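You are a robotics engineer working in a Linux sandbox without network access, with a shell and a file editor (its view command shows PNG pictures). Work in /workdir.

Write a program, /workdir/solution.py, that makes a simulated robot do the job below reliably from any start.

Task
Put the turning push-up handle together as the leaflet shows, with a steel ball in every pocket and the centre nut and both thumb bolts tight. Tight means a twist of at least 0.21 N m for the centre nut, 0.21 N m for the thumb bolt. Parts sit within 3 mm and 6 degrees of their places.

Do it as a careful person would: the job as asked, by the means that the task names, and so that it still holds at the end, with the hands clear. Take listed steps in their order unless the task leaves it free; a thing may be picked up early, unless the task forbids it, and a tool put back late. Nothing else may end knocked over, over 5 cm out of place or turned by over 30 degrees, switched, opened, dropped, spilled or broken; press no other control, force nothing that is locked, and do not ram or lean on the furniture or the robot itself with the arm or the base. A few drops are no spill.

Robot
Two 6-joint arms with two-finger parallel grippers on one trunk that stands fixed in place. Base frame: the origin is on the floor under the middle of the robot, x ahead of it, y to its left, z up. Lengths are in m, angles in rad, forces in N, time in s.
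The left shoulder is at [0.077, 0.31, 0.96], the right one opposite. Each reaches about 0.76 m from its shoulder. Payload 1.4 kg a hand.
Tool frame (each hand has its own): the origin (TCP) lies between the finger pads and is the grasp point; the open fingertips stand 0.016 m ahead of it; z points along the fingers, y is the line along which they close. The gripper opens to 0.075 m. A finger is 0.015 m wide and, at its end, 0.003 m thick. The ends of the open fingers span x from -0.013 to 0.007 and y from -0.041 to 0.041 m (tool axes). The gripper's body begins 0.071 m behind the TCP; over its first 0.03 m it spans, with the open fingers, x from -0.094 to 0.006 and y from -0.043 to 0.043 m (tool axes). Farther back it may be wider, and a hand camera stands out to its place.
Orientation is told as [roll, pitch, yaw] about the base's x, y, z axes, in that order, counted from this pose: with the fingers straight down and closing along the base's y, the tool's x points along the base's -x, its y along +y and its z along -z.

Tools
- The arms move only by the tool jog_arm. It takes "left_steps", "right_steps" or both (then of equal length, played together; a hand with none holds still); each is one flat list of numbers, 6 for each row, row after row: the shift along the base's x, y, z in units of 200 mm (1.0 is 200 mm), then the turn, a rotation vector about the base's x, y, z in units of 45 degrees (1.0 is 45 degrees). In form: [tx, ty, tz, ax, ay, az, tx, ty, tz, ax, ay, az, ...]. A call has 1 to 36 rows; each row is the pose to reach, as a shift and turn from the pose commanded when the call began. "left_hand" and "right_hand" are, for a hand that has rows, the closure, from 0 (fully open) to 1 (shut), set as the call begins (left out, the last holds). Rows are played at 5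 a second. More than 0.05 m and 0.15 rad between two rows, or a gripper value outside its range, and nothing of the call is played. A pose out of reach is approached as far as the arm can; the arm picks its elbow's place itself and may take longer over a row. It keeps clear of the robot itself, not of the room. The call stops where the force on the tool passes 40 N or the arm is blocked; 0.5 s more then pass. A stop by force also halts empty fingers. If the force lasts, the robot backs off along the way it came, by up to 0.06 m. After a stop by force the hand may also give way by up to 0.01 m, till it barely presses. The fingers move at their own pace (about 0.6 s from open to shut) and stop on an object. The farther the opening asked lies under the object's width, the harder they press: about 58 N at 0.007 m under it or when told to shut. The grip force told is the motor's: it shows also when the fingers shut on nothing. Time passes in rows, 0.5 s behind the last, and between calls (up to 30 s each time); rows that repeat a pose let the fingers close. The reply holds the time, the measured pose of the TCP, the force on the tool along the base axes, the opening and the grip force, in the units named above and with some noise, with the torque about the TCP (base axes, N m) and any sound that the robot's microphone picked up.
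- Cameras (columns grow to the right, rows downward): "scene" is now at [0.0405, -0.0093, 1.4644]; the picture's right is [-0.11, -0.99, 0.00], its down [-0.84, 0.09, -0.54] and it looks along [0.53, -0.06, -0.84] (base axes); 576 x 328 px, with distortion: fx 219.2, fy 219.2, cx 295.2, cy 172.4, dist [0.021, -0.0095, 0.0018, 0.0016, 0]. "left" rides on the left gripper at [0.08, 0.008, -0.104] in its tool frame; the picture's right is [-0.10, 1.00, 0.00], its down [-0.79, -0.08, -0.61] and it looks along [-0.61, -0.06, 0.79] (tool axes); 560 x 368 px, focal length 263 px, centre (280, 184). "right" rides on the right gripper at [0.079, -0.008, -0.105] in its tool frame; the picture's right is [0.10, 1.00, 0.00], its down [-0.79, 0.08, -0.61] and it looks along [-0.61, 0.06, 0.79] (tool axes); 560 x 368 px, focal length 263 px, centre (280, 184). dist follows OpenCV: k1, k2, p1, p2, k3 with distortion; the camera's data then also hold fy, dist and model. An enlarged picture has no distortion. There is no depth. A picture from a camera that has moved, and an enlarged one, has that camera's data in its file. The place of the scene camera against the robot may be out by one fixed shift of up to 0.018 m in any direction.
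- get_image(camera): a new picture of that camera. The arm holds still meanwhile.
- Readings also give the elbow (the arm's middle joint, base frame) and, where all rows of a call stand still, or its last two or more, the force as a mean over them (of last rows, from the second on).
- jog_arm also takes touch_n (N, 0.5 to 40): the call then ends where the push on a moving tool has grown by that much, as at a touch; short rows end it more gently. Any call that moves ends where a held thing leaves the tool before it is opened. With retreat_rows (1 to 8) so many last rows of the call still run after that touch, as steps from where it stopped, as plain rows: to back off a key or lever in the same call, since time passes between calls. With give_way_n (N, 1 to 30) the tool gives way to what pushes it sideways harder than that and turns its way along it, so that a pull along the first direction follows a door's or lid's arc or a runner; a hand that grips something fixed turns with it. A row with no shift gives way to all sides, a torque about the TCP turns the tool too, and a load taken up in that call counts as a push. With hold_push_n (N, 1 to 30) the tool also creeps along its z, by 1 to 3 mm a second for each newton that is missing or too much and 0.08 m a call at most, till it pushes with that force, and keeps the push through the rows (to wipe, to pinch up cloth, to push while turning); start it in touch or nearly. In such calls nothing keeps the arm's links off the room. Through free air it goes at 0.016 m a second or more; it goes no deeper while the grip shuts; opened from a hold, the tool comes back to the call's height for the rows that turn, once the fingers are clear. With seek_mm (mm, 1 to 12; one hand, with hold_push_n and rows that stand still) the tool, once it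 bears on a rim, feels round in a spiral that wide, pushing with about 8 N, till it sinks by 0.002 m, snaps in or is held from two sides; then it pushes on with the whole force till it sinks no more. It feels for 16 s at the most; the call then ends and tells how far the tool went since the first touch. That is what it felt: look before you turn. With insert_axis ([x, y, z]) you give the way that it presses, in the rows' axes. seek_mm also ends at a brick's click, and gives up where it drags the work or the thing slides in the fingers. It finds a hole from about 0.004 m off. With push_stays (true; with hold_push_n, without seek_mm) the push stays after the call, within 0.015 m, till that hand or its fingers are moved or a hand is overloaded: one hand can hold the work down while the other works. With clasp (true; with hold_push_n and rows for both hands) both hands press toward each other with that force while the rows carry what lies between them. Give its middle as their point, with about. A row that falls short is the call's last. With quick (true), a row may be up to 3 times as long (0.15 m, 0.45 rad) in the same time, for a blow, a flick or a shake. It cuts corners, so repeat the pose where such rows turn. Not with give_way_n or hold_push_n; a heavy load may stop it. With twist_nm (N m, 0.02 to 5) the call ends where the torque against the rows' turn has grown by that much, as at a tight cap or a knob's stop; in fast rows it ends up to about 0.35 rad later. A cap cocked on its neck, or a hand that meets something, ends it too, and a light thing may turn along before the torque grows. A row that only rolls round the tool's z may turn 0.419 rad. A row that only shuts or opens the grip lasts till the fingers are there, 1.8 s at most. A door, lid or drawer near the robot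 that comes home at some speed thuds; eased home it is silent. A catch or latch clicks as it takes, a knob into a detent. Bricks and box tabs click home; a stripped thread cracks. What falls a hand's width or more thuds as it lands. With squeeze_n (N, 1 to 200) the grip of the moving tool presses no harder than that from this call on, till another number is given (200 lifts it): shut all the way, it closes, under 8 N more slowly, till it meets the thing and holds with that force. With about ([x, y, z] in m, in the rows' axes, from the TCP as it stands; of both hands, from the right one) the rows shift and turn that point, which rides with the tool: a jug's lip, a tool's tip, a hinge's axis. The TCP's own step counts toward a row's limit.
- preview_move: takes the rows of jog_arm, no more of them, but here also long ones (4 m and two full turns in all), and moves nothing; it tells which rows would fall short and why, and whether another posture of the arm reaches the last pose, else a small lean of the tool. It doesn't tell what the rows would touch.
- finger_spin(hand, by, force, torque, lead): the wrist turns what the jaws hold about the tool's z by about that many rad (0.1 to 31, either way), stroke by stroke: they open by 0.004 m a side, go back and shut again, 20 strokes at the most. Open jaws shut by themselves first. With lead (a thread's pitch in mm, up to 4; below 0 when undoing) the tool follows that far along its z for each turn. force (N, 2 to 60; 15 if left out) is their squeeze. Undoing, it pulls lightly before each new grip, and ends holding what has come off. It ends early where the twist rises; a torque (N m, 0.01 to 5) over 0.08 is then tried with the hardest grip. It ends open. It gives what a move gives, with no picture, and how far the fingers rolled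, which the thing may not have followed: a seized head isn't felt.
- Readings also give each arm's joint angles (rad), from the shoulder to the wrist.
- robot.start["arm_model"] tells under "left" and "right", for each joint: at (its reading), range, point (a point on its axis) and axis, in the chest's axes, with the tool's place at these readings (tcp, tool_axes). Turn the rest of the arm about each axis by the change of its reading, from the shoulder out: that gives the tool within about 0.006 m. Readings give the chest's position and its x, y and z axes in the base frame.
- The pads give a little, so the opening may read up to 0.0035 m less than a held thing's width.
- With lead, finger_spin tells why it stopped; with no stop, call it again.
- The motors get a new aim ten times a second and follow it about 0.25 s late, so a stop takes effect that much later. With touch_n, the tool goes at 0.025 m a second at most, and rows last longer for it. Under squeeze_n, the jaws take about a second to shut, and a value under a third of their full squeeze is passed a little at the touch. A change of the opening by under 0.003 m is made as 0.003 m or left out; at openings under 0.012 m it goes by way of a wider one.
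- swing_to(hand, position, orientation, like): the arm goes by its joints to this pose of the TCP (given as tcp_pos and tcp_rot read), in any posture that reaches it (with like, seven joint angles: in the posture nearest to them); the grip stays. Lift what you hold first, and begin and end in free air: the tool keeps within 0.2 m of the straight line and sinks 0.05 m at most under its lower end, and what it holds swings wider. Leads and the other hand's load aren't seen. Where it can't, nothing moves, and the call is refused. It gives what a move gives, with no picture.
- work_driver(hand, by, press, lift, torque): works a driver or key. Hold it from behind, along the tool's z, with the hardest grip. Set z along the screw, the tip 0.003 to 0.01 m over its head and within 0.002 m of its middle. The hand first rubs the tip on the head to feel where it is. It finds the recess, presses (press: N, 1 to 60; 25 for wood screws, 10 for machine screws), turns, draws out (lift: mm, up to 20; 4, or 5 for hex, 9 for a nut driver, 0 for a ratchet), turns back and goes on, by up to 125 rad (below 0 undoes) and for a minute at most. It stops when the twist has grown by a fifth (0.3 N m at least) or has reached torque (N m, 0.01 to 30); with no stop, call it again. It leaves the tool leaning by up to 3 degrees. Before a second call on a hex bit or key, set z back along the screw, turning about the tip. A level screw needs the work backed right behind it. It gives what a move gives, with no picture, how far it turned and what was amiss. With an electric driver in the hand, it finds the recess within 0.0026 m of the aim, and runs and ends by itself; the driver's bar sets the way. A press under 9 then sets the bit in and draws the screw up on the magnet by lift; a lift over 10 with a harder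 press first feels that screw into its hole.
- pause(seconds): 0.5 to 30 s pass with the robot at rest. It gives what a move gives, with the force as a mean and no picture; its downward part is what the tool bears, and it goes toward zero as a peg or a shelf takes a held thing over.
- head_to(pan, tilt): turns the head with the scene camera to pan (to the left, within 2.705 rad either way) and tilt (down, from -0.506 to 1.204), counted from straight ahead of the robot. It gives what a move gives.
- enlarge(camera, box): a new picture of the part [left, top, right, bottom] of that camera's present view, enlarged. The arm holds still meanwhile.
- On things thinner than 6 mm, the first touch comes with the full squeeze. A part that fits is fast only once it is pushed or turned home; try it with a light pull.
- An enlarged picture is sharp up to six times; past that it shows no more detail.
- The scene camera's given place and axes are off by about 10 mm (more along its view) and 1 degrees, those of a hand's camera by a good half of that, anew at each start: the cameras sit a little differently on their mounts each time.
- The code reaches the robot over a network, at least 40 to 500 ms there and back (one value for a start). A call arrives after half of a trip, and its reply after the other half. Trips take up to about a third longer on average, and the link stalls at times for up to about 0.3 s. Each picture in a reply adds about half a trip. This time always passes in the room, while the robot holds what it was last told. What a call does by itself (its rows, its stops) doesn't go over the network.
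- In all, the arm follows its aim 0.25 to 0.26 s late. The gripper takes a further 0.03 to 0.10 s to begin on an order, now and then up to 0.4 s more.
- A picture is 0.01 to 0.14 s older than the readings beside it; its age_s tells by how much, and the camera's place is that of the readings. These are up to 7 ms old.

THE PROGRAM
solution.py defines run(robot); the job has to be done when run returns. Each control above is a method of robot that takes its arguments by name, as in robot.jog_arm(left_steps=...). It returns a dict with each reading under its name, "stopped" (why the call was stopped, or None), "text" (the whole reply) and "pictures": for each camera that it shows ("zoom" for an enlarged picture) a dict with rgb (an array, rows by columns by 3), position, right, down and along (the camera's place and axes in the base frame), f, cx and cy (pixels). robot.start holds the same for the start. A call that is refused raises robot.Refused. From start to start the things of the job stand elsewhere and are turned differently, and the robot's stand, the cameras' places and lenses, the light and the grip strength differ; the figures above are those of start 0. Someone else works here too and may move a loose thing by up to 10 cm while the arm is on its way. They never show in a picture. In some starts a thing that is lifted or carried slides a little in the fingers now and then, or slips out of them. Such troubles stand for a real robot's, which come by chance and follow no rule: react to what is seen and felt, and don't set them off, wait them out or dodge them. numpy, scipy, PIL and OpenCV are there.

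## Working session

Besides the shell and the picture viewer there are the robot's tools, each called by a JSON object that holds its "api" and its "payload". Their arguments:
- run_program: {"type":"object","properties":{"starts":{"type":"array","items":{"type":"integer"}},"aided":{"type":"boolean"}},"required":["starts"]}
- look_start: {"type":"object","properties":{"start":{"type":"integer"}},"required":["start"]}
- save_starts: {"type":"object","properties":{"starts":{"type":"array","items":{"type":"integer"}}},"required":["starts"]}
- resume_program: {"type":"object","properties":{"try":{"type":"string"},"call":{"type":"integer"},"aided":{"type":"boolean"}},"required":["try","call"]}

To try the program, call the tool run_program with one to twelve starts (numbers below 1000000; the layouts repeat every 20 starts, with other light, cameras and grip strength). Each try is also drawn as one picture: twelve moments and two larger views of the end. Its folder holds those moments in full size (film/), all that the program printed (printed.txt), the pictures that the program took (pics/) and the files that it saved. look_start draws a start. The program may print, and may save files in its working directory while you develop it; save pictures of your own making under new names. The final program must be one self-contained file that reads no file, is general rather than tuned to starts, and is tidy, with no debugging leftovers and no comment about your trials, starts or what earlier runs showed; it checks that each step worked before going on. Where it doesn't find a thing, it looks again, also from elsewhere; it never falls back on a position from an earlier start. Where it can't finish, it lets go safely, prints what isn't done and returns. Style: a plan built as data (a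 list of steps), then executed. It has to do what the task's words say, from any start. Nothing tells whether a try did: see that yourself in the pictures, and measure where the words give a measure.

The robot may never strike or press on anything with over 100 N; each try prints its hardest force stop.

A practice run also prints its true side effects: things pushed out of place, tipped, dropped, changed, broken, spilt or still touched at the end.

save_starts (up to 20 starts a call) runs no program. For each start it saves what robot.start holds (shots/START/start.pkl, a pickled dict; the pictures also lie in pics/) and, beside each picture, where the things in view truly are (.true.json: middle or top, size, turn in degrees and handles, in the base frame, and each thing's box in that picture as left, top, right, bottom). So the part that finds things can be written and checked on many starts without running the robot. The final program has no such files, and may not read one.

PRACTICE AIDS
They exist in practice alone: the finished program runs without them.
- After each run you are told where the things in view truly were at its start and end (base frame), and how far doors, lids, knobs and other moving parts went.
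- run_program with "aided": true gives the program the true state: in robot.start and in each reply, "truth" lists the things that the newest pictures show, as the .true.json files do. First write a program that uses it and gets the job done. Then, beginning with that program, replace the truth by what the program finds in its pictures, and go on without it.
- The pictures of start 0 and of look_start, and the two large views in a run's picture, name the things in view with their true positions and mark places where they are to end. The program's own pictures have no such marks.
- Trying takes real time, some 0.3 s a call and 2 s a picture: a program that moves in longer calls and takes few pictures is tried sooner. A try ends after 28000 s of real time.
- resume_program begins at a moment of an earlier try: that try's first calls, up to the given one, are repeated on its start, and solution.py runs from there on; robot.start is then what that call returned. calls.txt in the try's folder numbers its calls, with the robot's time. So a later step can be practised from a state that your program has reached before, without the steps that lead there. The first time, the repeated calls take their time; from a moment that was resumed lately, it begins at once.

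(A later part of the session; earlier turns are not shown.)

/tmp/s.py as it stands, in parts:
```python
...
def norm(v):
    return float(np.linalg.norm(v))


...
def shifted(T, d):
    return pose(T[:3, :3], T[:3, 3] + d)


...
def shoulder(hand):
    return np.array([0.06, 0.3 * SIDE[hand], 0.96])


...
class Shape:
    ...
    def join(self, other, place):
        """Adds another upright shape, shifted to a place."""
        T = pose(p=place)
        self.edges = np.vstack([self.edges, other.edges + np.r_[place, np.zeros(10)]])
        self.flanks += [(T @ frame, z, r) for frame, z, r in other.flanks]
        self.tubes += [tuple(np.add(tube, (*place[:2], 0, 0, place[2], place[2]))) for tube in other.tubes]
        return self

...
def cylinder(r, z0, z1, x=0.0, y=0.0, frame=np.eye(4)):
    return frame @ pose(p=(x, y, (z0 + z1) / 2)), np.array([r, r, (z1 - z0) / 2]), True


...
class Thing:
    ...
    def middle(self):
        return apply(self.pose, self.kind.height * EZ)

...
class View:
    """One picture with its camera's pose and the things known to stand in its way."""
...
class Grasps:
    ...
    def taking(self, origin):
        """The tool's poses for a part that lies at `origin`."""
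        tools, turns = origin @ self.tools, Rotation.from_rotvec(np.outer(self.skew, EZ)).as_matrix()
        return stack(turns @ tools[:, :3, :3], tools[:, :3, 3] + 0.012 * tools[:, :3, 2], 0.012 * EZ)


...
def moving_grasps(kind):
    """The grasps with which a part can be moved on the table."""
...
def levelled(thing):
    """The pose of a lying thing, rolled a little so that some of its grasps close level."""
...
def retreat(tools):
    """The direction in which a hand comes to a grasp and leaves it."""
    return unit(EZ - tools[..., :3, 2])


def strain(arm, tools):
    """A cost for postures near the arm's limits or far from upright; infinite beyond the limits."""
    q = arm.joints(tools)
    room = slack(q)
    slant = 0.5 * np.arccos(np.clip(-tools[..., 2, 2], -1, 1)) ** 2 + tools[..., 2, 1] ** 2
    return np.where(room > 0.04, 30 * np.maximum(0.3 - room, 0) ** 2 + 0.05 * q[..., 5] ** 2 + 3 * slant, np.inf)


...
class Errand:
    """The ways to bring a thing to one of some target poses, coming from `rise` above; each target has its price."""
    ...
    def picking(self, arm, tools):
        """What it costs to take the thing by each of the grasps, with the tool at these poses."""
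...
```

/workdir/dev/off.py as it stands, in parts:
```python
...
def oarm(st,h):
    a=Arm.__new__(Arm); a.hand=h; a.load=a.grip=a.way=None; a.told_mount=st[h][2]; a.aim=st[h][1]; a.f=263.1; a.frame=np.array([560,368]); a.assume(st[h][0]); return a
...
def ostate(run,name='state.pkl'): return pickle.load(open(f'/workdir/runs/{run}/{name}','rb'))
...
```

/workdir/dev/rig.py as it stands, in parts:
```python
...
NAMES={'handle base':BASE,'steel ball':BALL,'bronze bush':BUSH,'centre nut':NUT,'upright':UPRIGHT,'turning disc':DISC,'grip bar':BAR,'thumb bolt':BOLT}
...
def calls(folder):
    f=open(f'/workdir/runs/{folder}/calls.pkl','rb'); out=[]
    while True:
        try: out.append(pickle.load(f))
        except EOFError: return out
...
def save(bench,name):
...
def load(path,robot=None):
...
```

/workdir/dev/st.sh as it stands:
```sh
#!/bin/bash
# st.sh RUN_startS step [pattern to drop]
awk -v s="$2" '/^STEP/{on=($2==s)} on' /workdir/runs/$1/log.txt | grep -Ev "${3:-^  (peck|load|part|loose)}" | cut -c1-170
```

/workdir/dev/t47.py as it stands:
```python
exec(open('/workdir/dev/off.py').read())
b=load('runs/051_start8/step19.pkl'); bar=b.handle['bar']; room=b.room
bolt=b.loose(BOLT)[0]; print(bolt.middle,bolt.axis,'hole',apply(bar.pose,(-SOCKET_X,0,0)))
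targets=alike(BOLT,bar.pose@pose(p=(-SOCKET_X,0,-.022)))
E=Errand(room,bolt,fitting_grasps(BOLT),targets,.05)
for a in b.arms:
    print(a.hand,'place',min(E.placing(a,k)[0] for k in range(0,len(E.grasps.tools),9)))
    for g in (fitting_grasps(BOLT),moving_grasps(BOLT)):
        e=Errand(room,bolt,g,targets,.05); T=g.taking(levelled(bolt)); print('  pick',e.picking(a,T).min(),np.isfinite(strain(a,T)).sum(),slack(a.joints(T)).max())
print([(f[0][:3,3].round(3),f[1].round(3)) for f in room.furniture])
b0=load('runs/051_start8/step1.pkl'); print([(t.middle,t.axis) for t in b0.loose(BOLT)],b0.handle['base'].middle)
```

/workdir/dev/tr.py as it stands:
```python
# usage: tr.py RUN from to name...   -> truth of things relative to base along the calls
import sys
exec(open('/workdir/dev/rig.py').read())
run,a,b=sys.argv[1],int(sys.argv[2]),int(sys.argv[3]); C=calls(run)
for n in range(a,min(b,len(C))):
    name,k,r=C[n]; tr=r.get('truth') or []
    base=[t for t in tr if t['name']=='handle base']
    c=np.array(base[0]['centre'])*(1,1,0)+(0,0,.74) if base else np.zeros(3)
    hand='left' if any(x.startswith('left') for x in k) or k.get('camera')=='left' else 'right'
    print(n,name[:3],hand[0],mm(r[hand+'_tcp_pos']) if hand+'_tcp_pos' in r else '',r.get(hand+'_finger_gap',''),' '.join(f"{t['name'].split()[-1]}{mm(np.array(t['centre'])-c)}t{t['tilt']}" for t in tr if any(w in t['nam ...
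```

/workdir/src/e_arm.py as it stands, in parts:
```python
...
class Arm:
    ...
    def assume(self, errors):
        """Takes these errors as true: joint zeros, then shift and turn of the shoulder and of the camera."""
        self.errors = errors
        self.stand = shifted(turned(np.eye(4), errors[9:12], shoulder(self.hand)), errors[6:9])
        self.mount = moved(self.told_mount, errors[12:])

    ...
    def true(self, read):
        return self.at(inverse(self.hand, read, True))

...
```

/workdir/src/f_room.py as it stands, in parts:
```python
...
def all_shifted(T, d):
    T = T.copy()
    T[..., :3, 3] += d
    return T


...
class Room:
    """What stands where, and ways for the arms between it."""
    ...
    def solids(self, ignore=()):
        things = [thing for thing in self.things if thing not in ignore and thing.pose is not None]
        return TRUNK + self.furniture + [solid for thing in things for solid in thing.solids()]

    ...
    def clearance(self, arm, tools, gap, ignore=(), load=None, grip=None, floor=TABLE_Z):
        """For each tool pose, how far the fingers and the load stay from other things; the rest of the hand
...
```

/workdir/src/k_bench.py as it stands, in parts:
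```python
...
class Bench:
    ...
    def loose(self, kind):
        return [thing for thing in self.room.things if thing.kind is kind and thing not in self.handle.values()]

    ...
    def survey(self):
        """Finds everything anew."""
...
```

```bash
cd /workdir; cat >> dev/t47.py <<'E'
print('---')
g=moving_grasps(BOLT); T=g.taking(levelled(bolt))
for a in b.arms:
    ok=np.isfinite(np.maximum(strain(a,T),strain(a,all_shifted(T,.03*retreat(T)))))&~((T[:,2,2]>-.3)|(abs(T[:,2,1])>.6)); 
    print(a.hand,ok.sum())
    for name,sol in [('none',[])]+[(f'f{k}',[f]) for k,f in enumerate(room.furniture)]+[(t.kind.name,t.solids()) for t in room.things if t is not bolt and norm(t.middle-bolt.middle)<.3]:
        r=Room(); r.furniture=sol; c=np.array([r.clearance(a,T[k:k+1],g.opening[k],floor=TABLE_Z-.001)[0] for k in np.flatnonzero(ok)[::3]])
        if len(c): print('  ',name,(c>0).sum(),mm(c.max()),end='')
    print()
C=calls('051_start8')
for n in range(680,720):
    name,k,r=C[n]
    if name=='jog_arm' and 'left_steps' in k: print(n,len(k['left_steps'])//6,r['left_tcp_pos'],r['left_tcp_rot'],r['left_joint angles'],[(t['centre'],t['yaw'],t['tilt']) for t in r.get('truth',[]) if t['name']=='grip bar'])
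    else: print(n,name)
E
python dev/t47.py | sed -n '/---/,$p' | cut -c1-230 | head -36
```

```text
---
left 108
   none 21 8.3   f0 21 8.3   f1 21 8.3   f2 21 8.3   f3 14 6.2   f4 21 8.3   base 13 4.3   ball 21 8.3   ball 21 8.3   ball 21 8.3   ball 18 8.3   bush 21 8.3   disc 2 0.7   nut 21 8.3   upright 1 0.4   upright 21 8.3   rest 21 8.
right 30
   none 0 -1.4   f0 0 -1.4   f1 0 -1.4   f2 0 -1.4   f3 0 -1.4   f4 0 -1.4   base 0 -1.4   ball 0 -1.4   ball 0 -1.4   ball 0 -1.4   ball 0 -1.4   bush 0 -1.4   disc 0 -1.4   nut 0 -1.4   upright 0 -1.4   upright 0 -1.4   rest 0 -
680 jog_arm
681 jog_arm
682 jog_arm
683 jog_arm
684 1 [0.2513, 0.4292, 1.051] [-0.028, -0.384, 0.504] [-0.625, -0.298, 0.0, 1.794, 1.265, 1.497, -0.113] [([0.376, 0.031, 0.756], -156.0, 10)]
685 23 [0.3768, 0.02, 0.8111] [0.124, 0.014, 0.422] [0.651, 0.911, 0.0, 1.19, 1.154, 1.618, 1.075] [([0.376, 0.031, 0.756], -156.0, 10)]
686 enlarge
687 6 [0.3718, 0.0232, 0.7823] [0.122, 0.012, 0.442] [0.651, 0.927, 0.0, 1.285, 1.045, 1.618, 1.094] [([0.376, 0.031, 0.756], -156.0, 10)]
688 enlarge
689 5 [0.3762, 0.0254, 0.7807] [0.124, 0.012, 0.449] [0.641, 0.939, 0.0, 1.269, 1.049, 1.618, 1.093] [([0.376, 0.031, 0.756], -156.0, 10)]
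690 10 [0.3789, 0.0264, 0.7728] [0.124, 0.009, 0.452] [0.637, 0.956, 0.0, 1.267, 1.033, 1.62, 1.091] [([0.376, 0.031, 0.756], -156.0, 10)]
691 7 [0.3757, 0.0276, 0.7649] [0.128, 0.009, 0.45] [0.639, 0.962, 0.0, 1.292, 1.005, 1.621, 1.091] [([0.376, 0.031, 0.756], -156.0, 10)]
692 3 [0.3761, 0.0288, 0.7618] [0.131, 0.011, 0.452] [0.635, 0.969, 0.0, 1.292, 1.0, 1.621, 1.091] [([0.376, 0.031, 0.756], -156.0, 10)]
693 3 [0.3778, 0.0279, 0.7616] [0.131, 0.003, 0.452] [0.637, 0.972, 0.0, 1.285, 1.002, 1.628, 1.093] [([0.376, 0.031, 0.756], -156.0, 10)]
694 5 [0.3783, 0.028, 0.7616] [0.131, 0.003, 0.45] [0.637, 0.974, 0.0, 1.281, 1.004, 1.628, 1.091] [([0.376, 0.031, 0.756], -156.0, 10)]
695 5 [0.3767, 0.0291, 0.7635] [0.138, 0.007, 0.45] [0.637, 0.972, 0.0, 1.278, 1.018, 1.628, 1.091] [([0.375, 0.032, 0.758], -156.0, 9)]
696 7 [0.379, 0.0273, 0.7921] [0.141, 0.009, 0.451] [0.637, 0.939, 0.0, 1.22, 1.112, 1.628, 1.091] [([0.377, 0.03, 0.786], -156.0, 9)]
697 enlarge
698 26 [0.5922, 0.1679, 0.867] [-0.169, -0.007, 1.22] [0.157, 1.23, 0.0, 0.356, 1.388, 1.546, 1.379] [([0.581, 0.163, 0.852], -111.0, 27)]
699 enlarge
700 enlarge
701 8 [0.5876, 0.1697, 0.8574] [-0.136, -0.005, 1.213] [0.155, 1.297, 0.0, 0.255, 1.456, 1.548, 1.37] [([0.578, 0.165, 0.845], -111.0, 25)]
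702 enlarge
703 8 [0.5921, 0.1691, 0.8714] [-0.173, -0.012, 1.213] [0.155, 1.234, 0.0, 0.33, 1.407, 1.548, 1.37] [([0.579, 0.165, 0.854], -111.0, 26)]
704 enlarge
705 8 [0.5935, 0.168, 0.8684] [-0.175, -0.014, 1.213] [0.157, 1.241, 0.0, 0.33, 1.398, 1.548, 1.37] [([0.584, 0.164, 0.857], -111.0, 28)]
706 36 [0.5831, 0.17, 0.8357] [-0.101, 0.004, 1.213] [0.157, 1.281, 0.0, 0.375, 1.388, 1.548, 1.37] [([0.574, 0.166, 0.824], -111.0, 23)]
707 20 [0.5894, 0.1689, 0.8316] [-0.121, -0.002, 1.211] [0.157, 1.314, 0.0, 0.325, 1.384, 1.548, 1.37] [([0.578, 0.165, 0.82], -111.0, 25)]
708 36 [0.5822, 0.1698, 0.8106] [-0.077, 0.008, 1.211] [0.157, 1.34, 0.0, 0.351, 1.375, 1.546, 1.37] [([0.571, 0.166, 0.8], -112.0, 22)]
709 16 [0.572, 0.1698, 0.7899] [-0.019, 0.03, 1.214] [0.157, 1.421, 0.0, 0.274, 1.435, 1.539, 1.374] [([0.57, 0.165, 0.793], -111.0, 21)]
710 36 [0.5808, 0.1681, 0.8014] [-0.068, 0.024, 1.213] [0.157, 1.361, 0.0, 0.349, 1.37, 1.534, 1.372] [([0.57, 0.164, 0.793], -112.0, 21)]
```

```bash
cd /workdir; cat dev/t30.py; grep -h "survey base" runs/051_start8/log.txt | head -4; python - <<'E'
exec(open('/workdir/dev/off.py').read())
for k in (1,2,9,16,19):
    b=load(f'runs/051_start8/step{k}.pkl'); print(k,[t.middle for t in b.loose(BOLT)],b.handle['base'].middle)
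E
```

```text
exec(open('/workdir/dev/off.py').read())
M=pickle.load(open('dev/maps.pkl','rb')); st=ostate('013_start10')
for s in map(int,sys.argv[1:]):
    b=object.__new__(Bench); b.robot=None; b.room=Room(); b.head_error=None; b.handle={}; b.blanks=[]; b.askew=[]; b.unchecked=None; b.arms=[oarm(st,h) for h in SIDE]; b.park=lambda *a:0
    for a in b.arms: a.assume(np.zeros(18))
    head_picture=lambda r: View(M[s]); os.chdir('/tmp'); b.survey(); base=b.handle['base']; out=[]
    def go(kind,targets,rise,prices=0.):
        for t in b.loose(kind):
            t0=time.time(); e=Errand(b.room,t,fitting_grasps(kind),targets,rise,prices); w=e.best(b.arms)
            out.append(f"{kind.name} "+(f"{w.arm.hand[0]}{w.cost:.1f}{slants(w)}".replace(' ','') if w else 'NONE'))
            if not w or w.cost>AWKWARD:
                got=[b.detour([e],w.cost if w else np.inf)]
                try: out[-1]+=f"->{got[0].arm.hand[0]}{got[0].cost:.1f}{slants(got[0])}w{got[0].width:.3f}/{got[0].opening:.3f}({time.time()-t0:.0f}s)".replace(' ','')
                except AttributeError: out[-1]+='!!!'
        for t in b.loose(kind): b.room.things.remove(t)
        return w
    def add(name,kind,T): b.handle[name]=Thing(kind,T); b.room.things.append(b.handle[name])
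    t1=time.time()
    go(BALL,alike(BALL,b.pocket(0)),.03); go(BUSH,alike(BUSH,shifted(base.pose,.012*EZ)),.06)
    tg=alike(DISC,shifted(base.pose,.028*EZ)); pr=np.tile([foresight(b,T) for T in tg[:18]],2); out.append(f'prices {pr.min():.1f}-{pr.max():.1f}')
    w=go(DISC,tg,.05,pr-pr.min()); D=w.target if w else tg[pr.argmin()]; add('disc',DISC,D)
    z=best_stance(b.room,b.arms,D[:3,3]+.011*EZ,0,.026,[base],(0,)); out.append(f'press {z.arm.hand[0]}{z.cost:.1f}p{z.pitch/DEG:.0f}')
    go(NUT,alike(NUT,shifted(base.pose,.046*EZ)),.04)
    z=best_stance(b.room,b.arms,base.pose[:3,3]+.05*EZ,.006,.042,[],(120,60)); out.append(f'screw {z.arm.hand[0]}{z.cost:.1f}p{z.pitch/DEG:.0f}s{np.ptp(z.yaws)/DEG:.0f}' if z else 'screw NONE')
    go(UPRIGHT,alike(UPRIGHT,D@pose(p=(SOCKET_X,0,.017))),.045)
    for sd in (1,-1): add(('u',sd),UPRIGHT,D@pose(p=(sd*SOCKET_X,0,.017)))
    B=shifted(D,(BAR_SEAT-DISC_SEAT)*EZ); go(BAR,alike(BAR,B),.04); add('bar',BAR,B)
    far=max((1,-1),key=lambda sd:norm(apply(B,(sd*SOCKET_X,0,0))-shoulder('right')))
    go(BOLT,alike(BOLT,B@pose(p=(far*SOCKET_X,0,-.022))),.05)
    for sd in (1,-1):
        z=best_stance(b.room,b.arms,apply(B,(sd*SOCKET_X,0,.02)),.0045,.042,[],(120,60)); out.append(f'screw {z.arm.hand[0]}{z.cost:.1f}p{z.pitch/DEG:.0f}s{np.ptp(z.yaws)/DEG:.0f}' if z else 'screw NONE')
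    out=[o for o in out if not o.startswith('ball') or 'NONE' in o]; print(s,f'{time.time()-t1:.0f}s',', '.join(out))
  survey base [0.515 0.135 0.752] weak {} missing [] built 1
  survey base [0.504 0.218 0.752] weak {} missing [] built 1
  survey base [0.506 0.178 0.752] weak {} missing [] built 1
  survey base [0.513 0.176 0.752] weak {} missing [] built 1
1 [array([ 0.513, -0.154,  0.749]), array([ 0.697, -0.011,  0.749])] [0.515 0.135 0.752]
2 [array([ 0.522, -0.156,  0.749]), array([ 0.705, -0.011,  0.749])] [0.513 0.176 0.752]
9 [array([ 0.522, -0.156,  0.749]), array([ 0.705, -0.011,  0.749])] [0.513 0.176 0.752]
16 [array([ 0.522, -0.156,  0.749]), array([ 0.705, -0.011,  0.749])] [0.509 0.18  0.752]
19 [array([ 0.705, -0.011,  0.749])] [0.513 0.181 0.752]
```

```bash
cd /workdir; ls shots/8 shots/8/pics; cat > dev/t48.py <<'E'
exec(open('/workdir/dev/off.py').read())
M=pickle.load(open('dev/maps.pkl','rb')); st=ostate('013_start10')
def bench_for(s):
    global head_picture
    f=f'/workdir/dev/benches/{s}.pkl'
    if not os.path.exists(f):
        b=object.__new__(Bench); b.robot=None; b.room=Room(); b.head_error=None; b.handle={}; b.blanks=[]; b.askew=[]; b.unchecked=None; b.arms=[oarm(st,h) for h in SIDE]; b.park=lambda *a:0; b.turns={}
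        for a in b.arms: a.assume(np.zeros(18))
        head_picture=lambda r: View(M[s]); os.chdir('/tmp'); b.survey(); del b.park
        tr={}
        for j in glob.glob(f'/workdir/shots/{s}/**/*.true.json',recursive=True):
            J=json.load(open(j)); J=J if isinstance(J,list) else J.get('things',J.get('truth'))
            for t in J: tr[t['name'],tuple(t['centre'])]=t
        ds=[]
        for t in b.room.things:
            c=[np.array(k[1]) for k in tr if NAMES.get(k[0]) is t.kind]; d=min((x-t.middle for x in c),key=lambda d:norm(d[:2]))*(1,1,0) if c else None
            ds.append(d if d is not None and norm(d)<.04 else None)
        known=[(t.middle,d) for t,d in zip(b.room.things,ds) if d is not None]
        near=lambda p: min(known,key=lambda k:norm(k[0]-p))[1]
        for t,d in zip(b.room.things,ds): t.pose=shifted(t.pose,d if d is not None else near(t.middle))
        mean=np.mean([k[1] for k in known],0); b.room.furniture=[(shifted(F,mean),h,r) for F,h,r in b.room.furniture]
        save(b,f)
    return load(f)
if __name__=='__main__' and 't48' in sys.argv[0]:
  for s in map(int,sys.argv[1:]):
    b=bench_for(s); base=b.handle['base']; out=[]
    for t in b.room.things:
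        if t.kind in (BAR,BOLT,UPRIGHT,NUT,BUSH,DISC,BALL) and min(norm((t.middle-shoulder(h))[:2]) for h in SIDE)>.58:
            g=moving_grasps(t.kind); T=g.taking(levelled(t)); e=Errand(b.room,t,g,T,0); c=[]
            for tall in (0,1):
                if tall: b.room.furniture.append(cylinder(.075,0,.135,frame=base.pose))
                c.append(min((e.picking(a,T).min(),a.hand[0]) for a in b.arms))
            b.room.furniture.pop(); out.append(f"{t.kind.name}{t.middle[:2]} {c[0][0]:.1f}{c[0][1]}/{c[1][0]:.1f}{c[1][1]}")
    print(s,base.middle[:2],' '.join(out))
E
mkdir -p dev/benches; (python dev/t48.py 0 1 2 3 4 5 6 7 8 9 > /tmp/a.txt 2>&1 &  python dev/t48.py 10 11 12 13 14 15 16 17 18 19 > /tmp/b.txt 2>&1; wait); grep -hv survey /tmp/a.txt /tmp/b.txt | cut -c1-200
```

```text
shots/8:
pics
start.pkl

shots/8/pics:
000_left.json
000_left.png
000_left.true.json
000_right.json
000_right.png
000_right.true.json
000_scene.json
000_scene.png
000_scene.true.json
0 [ 0.496 -0.056] bar[ 0.69  -0.342] 0.5r/0.5r bolt[ 0.703 -0.183] 1.5r/1.5r
1 [0.473 0.017] bar[ 0.651 -0.186] 1.1r/1.1r
2 [0.455 0.057] bolt[ 0.721 -0.068] 1.7r/1.9r
3 [0.368 0.129] 
4 [0.458 0.072] bar[ 0.625 -0.036] 0.8r/0.8r
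5 [0.48  0.125] bolt[ 0.657 -0.108] 0.8r/0.8r bolt[ 0.673 -0.004] 3.9r/3.9r
6 [ 0.495 -0.081] bar[ 0.69  -0.385] 0.9r/0.9r bolt[ 0.69  -0.505] 1.5r/1.5r
7 [0.416 0.116] 
8 [0.53  0.125] bar[ 0.691 -0.225] 1.5r/1.5r bolt[ 0.712 -0.019] 2.8l/infl
9 [ 0.478 -0.099] bolt[ 0.665 -0.224] 0.9r/1.0r bolt[ 0.662 -0.422] 0.7r/0.7r
10 [ 0.48  -0.025] bar[ 0.653 -0.262] 0.9r/0.9r
11 [0.531 0.071] bar[ 0.743 -0.215] 1.7r/1.7r
12 [ 0.454 -0.061] bolt[ 0.651 -0.241] 0.8r/1.0r
13 [0.474 0.041] bar[ 0.686 -0.277] 1.5r/1.5r bolt[ 0.649 -0.14 ] 0.8r/0.8r
14 [0.442 0.117] bar[ 0.63  -0.032] 0.9l/1.0r
15 [0.495 0.04 ] bar[ 0.702 -0.014] 1.4r/1.9r bolt[ 0.696 -0.291] 0.9r/0.9r
16 [ 0.471 -0.042] bar[ 0.701 -0.309] 1.8r/1.8r
17 [ 0.461 -0.063] bolt[ 0.671 -0.32 ] 0.5r/0.5r
18 [0.519 0.073] bolt[ 0.662 -0.102] 0.9r/0.9r bolt[ 0.718 -0.175] 2.7r/2.7r
19 [0.48  0.075] bar[ 0.66  -0.289] 0.9r/0.9r bolt[ 0.665 -0.147] 0.8r/0.8r bush[ 0.624 -0.066] 0.7r/0.7r ball[0.662 0.456] 2.1l/2.1l
```

```bash
cd /workdir; dev/st.sh 051_start11 18 '^  (peck|loose|load|stroke [0-9]+ (59|60|61) )|part bolt' | cut -c1-150 | head -40; dev/st.sh 051_start11 17 | tail -1; grep "^STEP 1[89]" runs/051_start11/log.txt; python dev/tr.py 051_start11 960 1100 bolt bar upright disc | cut -c1-260 | awk 'length($0)>60' | awk '{k=$0; sub(/^[^d]*disc/,"",k); if(k!=p) print; p=k}' | sed 's/  */ /g' | tail -22
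```

```text
STEP 18 tighten the first bolt @call 817 t=1746
 stance left 1.82 35 [ 30. -30.]
   ! stopped in row 3 (left hand): the torque grew by the amount asked; the commanded pose is now the measured one stopped in row 3 (left hand): the t
  stroke 25 14 [ 3.4 -1.6 -2.4] -0.07 0.0279
   wrench 0 -0.14 0.1 [-0.   1.  -1.3] [-1.6  2.4  2.7]
   wrench 1 0.08 -1.4 [ 0.2  0.4 -2.8] [ 3.1 -2.2  8.5]
   wrench 2 0.09 -3.9 [ 0.7  0.7 -3. ] [ 2.4 -2.2  7.5]
   wrench 3 0.1 -6.3 [ 0.5  0.3 -3.3] [-1.  -0.1  7.5]
   wrench 4 0.15 -8.3 [ 0.7  1.  -3.7] [ 3.6 -1.7  7.9]
   wrench 5 0.17 -10.8 [ 0.5  1.2 -4.1] [ 2.4 -1.9  9.1]
   wrench 6 0.2 -13.3 [ 0.   1.8 -4.4] [ 2.  -3.   8.3]
   wrench 7 0.26 -15.6 [-0.2  1.9 -4.6] [ 3.9 -3.8  8.6]
   wrench 8 0.3 -18.0 [-0.5  1.9 -4.9] [ 3.9 -3.3  8.1]
   wrench 9 0.33 -20.6 [-0.7  2.2 -5. ] [ 3.2 -4.1  9.9]
   wrench 10 0.35 -23.0 [-0.7  2.2 -5.2] [ 2.5 -4.  11.1]
   wrench 11 0.37 -25.3 [-1.1  2.4 -5.3] [ 3.  -4.7 10.1]
  part bar 0.21 142 [ 2.3 -3.3  0.5  0.  -0.2 -0.8]
  part bar 0.28 178 [ 10.9   1.3   1.8   0.3  -0.3 197.3]
tighten the first bolt: the handle's bar isn't where it was
  survey base [0.631 0.092 0.752] weak {} missing [] built 14
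tighten the first bolt: the bolt is out of reach
  survey base [0.631 0.092 0.752] weak {} missing [] built 14
tighten the first bolt: the bolt is out of reach
  survey base [0.631 0.092 0.752] weak {} missing [] built 14
tighten the first bolt: the bolt is out of reach
  survey base [0.631 0.092 0.752] weak {} missing [] built 14
tighten the first bolt: the bolt is out of reach
  survey base [0.631 0.092 0.752] weak {} missing [] built 14
tighten the first bolt: the bolt is out of reach
  survey base [0.631 0.092 0.752] weak {} missing [] built 14
tighten the first bolt: the bolt is out of reach
  TRUTH base[0,0,27] bush[0,1,25] disc[-1,2,42]t1 upright[48,28,75]t1 nut[0,0,46] bolt[49,27,86]t1
FAILED 18 tighten the first bolt
  TRUTH base[0,0,27] bush[0,1,25] disc[-1,1,41] bar[0,1,108] upright[-48,-27,76] upright[47,30,75] nut[0,0,46] bolt[46,30,90]
STEP 18 tighten the first bolt @call 817 t=1746
978 jog l [572.2 113.3 876.5] 0.0279 disc[ 0. 1. 41.]t0 bar[ 99. 25. 107.]t1 upright[-109. 21. 10.]t90 upright[44. 34. 75.]t1 bolt[44. 33. 86.]t0
983 jog l [572.6 105.9 874.1] 0.0279 disc[ 0. 1. 41.]t0 bar[ 99. 25. 107.]t1 upright[-109. 21. 10.]t90 upright[44. 34. 75.]t0 bolt[44. 33. 86.]t0
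984 jog l [572.5 111.6 875.7] 0.0279 disc[-1. 1. 41.]t0 bar[ 98. 24. 108.]t0 upright[-109. 21. 10.]t90 upright[44. 33. 75.]t0 bolt[44. 33. 86.]t0
985 jog l [568.8 112.3 873. ] 0.0417 disc[-1. 1. 41.]t0 bar[ 98. 24. 108.]t0 upright[-109. 21. 10.]t90 upright[44. 34. 75.]t0 bolt[44. 33. 86.]t0
990 jog l [573.2 107.4 872.1] 0.0279 disc[ 0. 1. 41.]t0 bar[ 99. 24. 107.]t0 upright[-109. 21. 10.]t90 upright[44. 33. 75.]t0 bolt[44. 33. 86.]t0
991 jog l [572.2 111.3 874.1] 0.0279 disc[-1. 1. 41.]t0 bar[ 98. 23. 108.]t0 upright[-109. 21. 10.]t90 upright[44. 33. 75.]t0 bolt[44. 33. 86.]t0
992 jog l [570.5 112.1 873.5] 0.0417 disc[-1. 1. 41.]t0 bar[ 99. 23. 108.]t0 upright[-109. 21. 10.]t90 upright[44. 33. 75.]t0 bolt[44. 33. 86.]t0
997 jog l [575. 105.9 873.2] 0.0279 disc[ 0. 1. 41.]t0 bar[100. 18. 107.]t0 upright[-109. 21. 10.]t90 upright[46. 31. 75.]t0 bolt[46. 31. 86.]t0
998 jog l [575. 105.9 873.4] 0.042 disc[ 0. 1. 41.]t0 bar[100. 18. 107.]t0 upright[-109. 21. 10.]t90 upright[46. 31. 75.]t0 bolt[46. 30. 86.]t0
1003 jog l [572.5 102.5 873.5] 0.027 disc[ 0. 1. 41.]t1 bar[100. 18. 109.]t1 upright[-109. 21. 10.]t90 upright[46. 31. 76.]t1 bolt[47. 31. 87.]t1
1004 jog l [572.5 103.5 872.2] 0.027 disc[ 0. 1. 41.]t1 bar[101. 18. 108.]t1 upright[-109. 21. 10.]t90 upright[46. 31. 76.]t1 bolt[47. 31. 86.]t1
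1005 jog l [572.6 103.2 870.8] 0.027 disc[ 0. 1. 41.]t1 bar[101. 17. 108.]t1 upright[-109. 21. 10.]t90 upright[47. 31. 75.]t1 bolt[48. 30. 86.]t1
1006 jog l [573. 103.7 870.6] 0.027 disc[ 0. 1. 41.]t1 bar[101. 16. 107.]t1 upright[-109. 21. 10.]t90 upright[47. 30. 75.]t1 bolt[48. 30. 86.]t1
1007 jog l [572.7 103.6 870.4] 0.027 disc[ 0. 1. 41.]t1 bar[101. 15. 107.]t1 upright[-109. 21. 10.]t90 upright[47. 30. 75.]t1 bolt[48. 30. 86.]t1
1008 jog l [572.8 104.6 870. ] 0.027 disc[ 0. 1. 41.]t1 bar[101. 15. 107.]t1 upright[-109. 21. 10.]t90 upright[48. 30. 75.]t1 bolt[48. 29. 86.]t1
1009 jog l [572.5 105.1 869.7] 0.027 disc[ 0. 1. 41.]t1 bar[101. 14. 107.]t1 upright[-109. 21. 10.]t90 upright[48. 30. 75.]t1 bolt[48. 29. 86.]t1
1011 jog l [571.7 106.4 869.4] 0.027 disc[ 0. 2. 41.]t1 bar[101. 14. 107.]t1 upright[-109. 21. 10.]t90 upright[48. 29. 75.]t1 bolt[48. 29. 86.]t1
1012 jog l [571.4 106.8 869.2] 0.027 disc[ 0. 2. 41.]t1 bar[101. 13. 107.]t1 upright[-109. 21. 10.]t90 upright[48. 29. 75.]t1 bolt[48. 29. 86.]t1
1013 jog l [571.1 107.4 869.2] 0.027 disc[ 0. 1. 41.]t1 bar[102. 11. 107.]t1 upright[-108. 20. 10.]t90 upright[48. 28. 75.]t1 bolt[49. 28. 86.]t1
1014 jog l [571.1 107.7 869. ] 0.027 disc[ 0. 1. 42.]t1 bar[102. 11. 107.]t1 upright[-108. 20. 10.]t90 upright[48. 28. 75.]t1 bolt[49. 28. 86.]t1
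1016 jog l [573.5 105.3 873.1] 0.027 disc[-1. 2. 42.]t1 bar[101. 11. 107.]t1 upright[-108. 20. 10.]t90 upright[48. 28. 75.]t1 bolt[49. 28. 86.]t1
1017 jog l [572.2 106.6 873.7] 0.042 disc[-1. 2. 42.]t1 bar[101. 10. 107.]t1 upright[-108. 20. 10.]t90 upright[48. 28. 75.]t1 bolt[49. 27. 86.]t1
```

```bash
cd /workdir; wc -l src/*; python dev/build.py /tmp/built.py | tail -5; cat dev/mk.sh; cat src/m_plan.py
```

```text
   170 src/a_geometry.py
   137 src/b_shapes.py
   189 src/c_parts.py
   167 src/d_fit.py
   180 src/e_arm.py
   111 src/f_room.py
   125 src/g_calibrate.py
   217 src/h_grasp.py
    64 src/i_feel.py
   292 src/j_survey.py
   372 src/k_bench.py
   106 src/k_turn.py
   354 src/l_steps.py
    65 src/m_plan.py
  2549 total
unused local aside in see_uprights
unused globals ['tilt']
unused methods []
unread attributes []
2546 lines; over 125: 6
#!/bin/bash
# usage: mk.sh 'resume,upto args'  -> snapshot of src + solution stub
n=$(date +%d%H%M%S); cp -r /workdir/src /workdir/snap/$n
cat > /workdir/solution.py <<F
SRC='/workdir/snap/$n'
exec(open('/workdir/dev/rig.py').read())
$2
def run(robot): dev_run(robot,$1)
F
# ---------------------------------------------------------------- the plan

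@dataclass
class Step:
    what: str
    action: callable
    fills: object = None    # the place in the handle that the step fills


PLAN = [
    Step("find the parts", Bench.survey),
    Step("calibrate the arms", calibrate_arms),
    *(Step(f"put a ball into pocket {k + 1}", fit_ball, ("ball", k)) for k in range(len(POCKETS))),
    Step("see that every pocket holds a ball", count_balls),
    Step("put the bush on the stud", fit_bush, "bush"),
    Step("put the disc on the bush", fit_disc, "disc"),
    Step("press the disc home", press_disc),
    Step("put the nut on the stud", start_nut, "nut"),
    Step("tighten the nut", functools.partial(tighten, name="nut")),
    Step("put the first upright into its socket", fit_upright, ("upright", 1)),
    Step("put the second upright into its socket", fit_upright, ("upright", -1)),
    Step("put the bar on the uprights", fit_bar, "bar"),
    Step("put the first bolt in", start_bolt, ("bolt", 1)),
    Step("put the second bolt in", start_bolt, ("bolt", -1)),
    Step("shift the bar clear of the first bolt's head", functools.partial(shift_bar, side=1)),
    Step("run the first bolt down", functools.partial(screw_in, name=("bolt", 1))),
    Step("shift the bar clear of the second bolt's head", functools.partial(shift_bar, side=-1)),
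    Step("tighten the second bolt", functools.partial(tighten, name=("bolt", -1))),
    Step("tighten the first bolt", functools.partial(tighten, name=("bolt", 1))),
    Step("take the hands away", Bench.park),
]
TRIES = 7


def carry_out(bench, step):
    """Does a step and checks it. After any trouble the hands let go, everything is looked at anew, and it begins again."""
    for attempt in range(TRIES):
        try:
            if attempt:
                bench.make_safe()
                bench.survey()
            if step.fills is None:
                step.action(bench)
            elif step.fills not in bench.handle:
                step.action(bench, step.fills)
            if bench.unchecked:
                bench.confirm()
            return True
        except Exception as trouble:
            print(f"{step.what}: {trouble}")
            if not isinstance(trouble, Trouble): print("CRASH", traceback.format_exc()[-700:])  # DEV
    return False


def run(robot):
    bench = Bench(robot)
    for index, step in enumerate(PLAN):
        if not carry_out(bench, step):
            print("Not done: " + "; ".join(left.what for left in PLAN[index:]))
            try:
                bench.make_safe()
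            except Exception as trouble:
                print(f"while letting go: {trouble}")
            return
    print("The handle is put together.")
```

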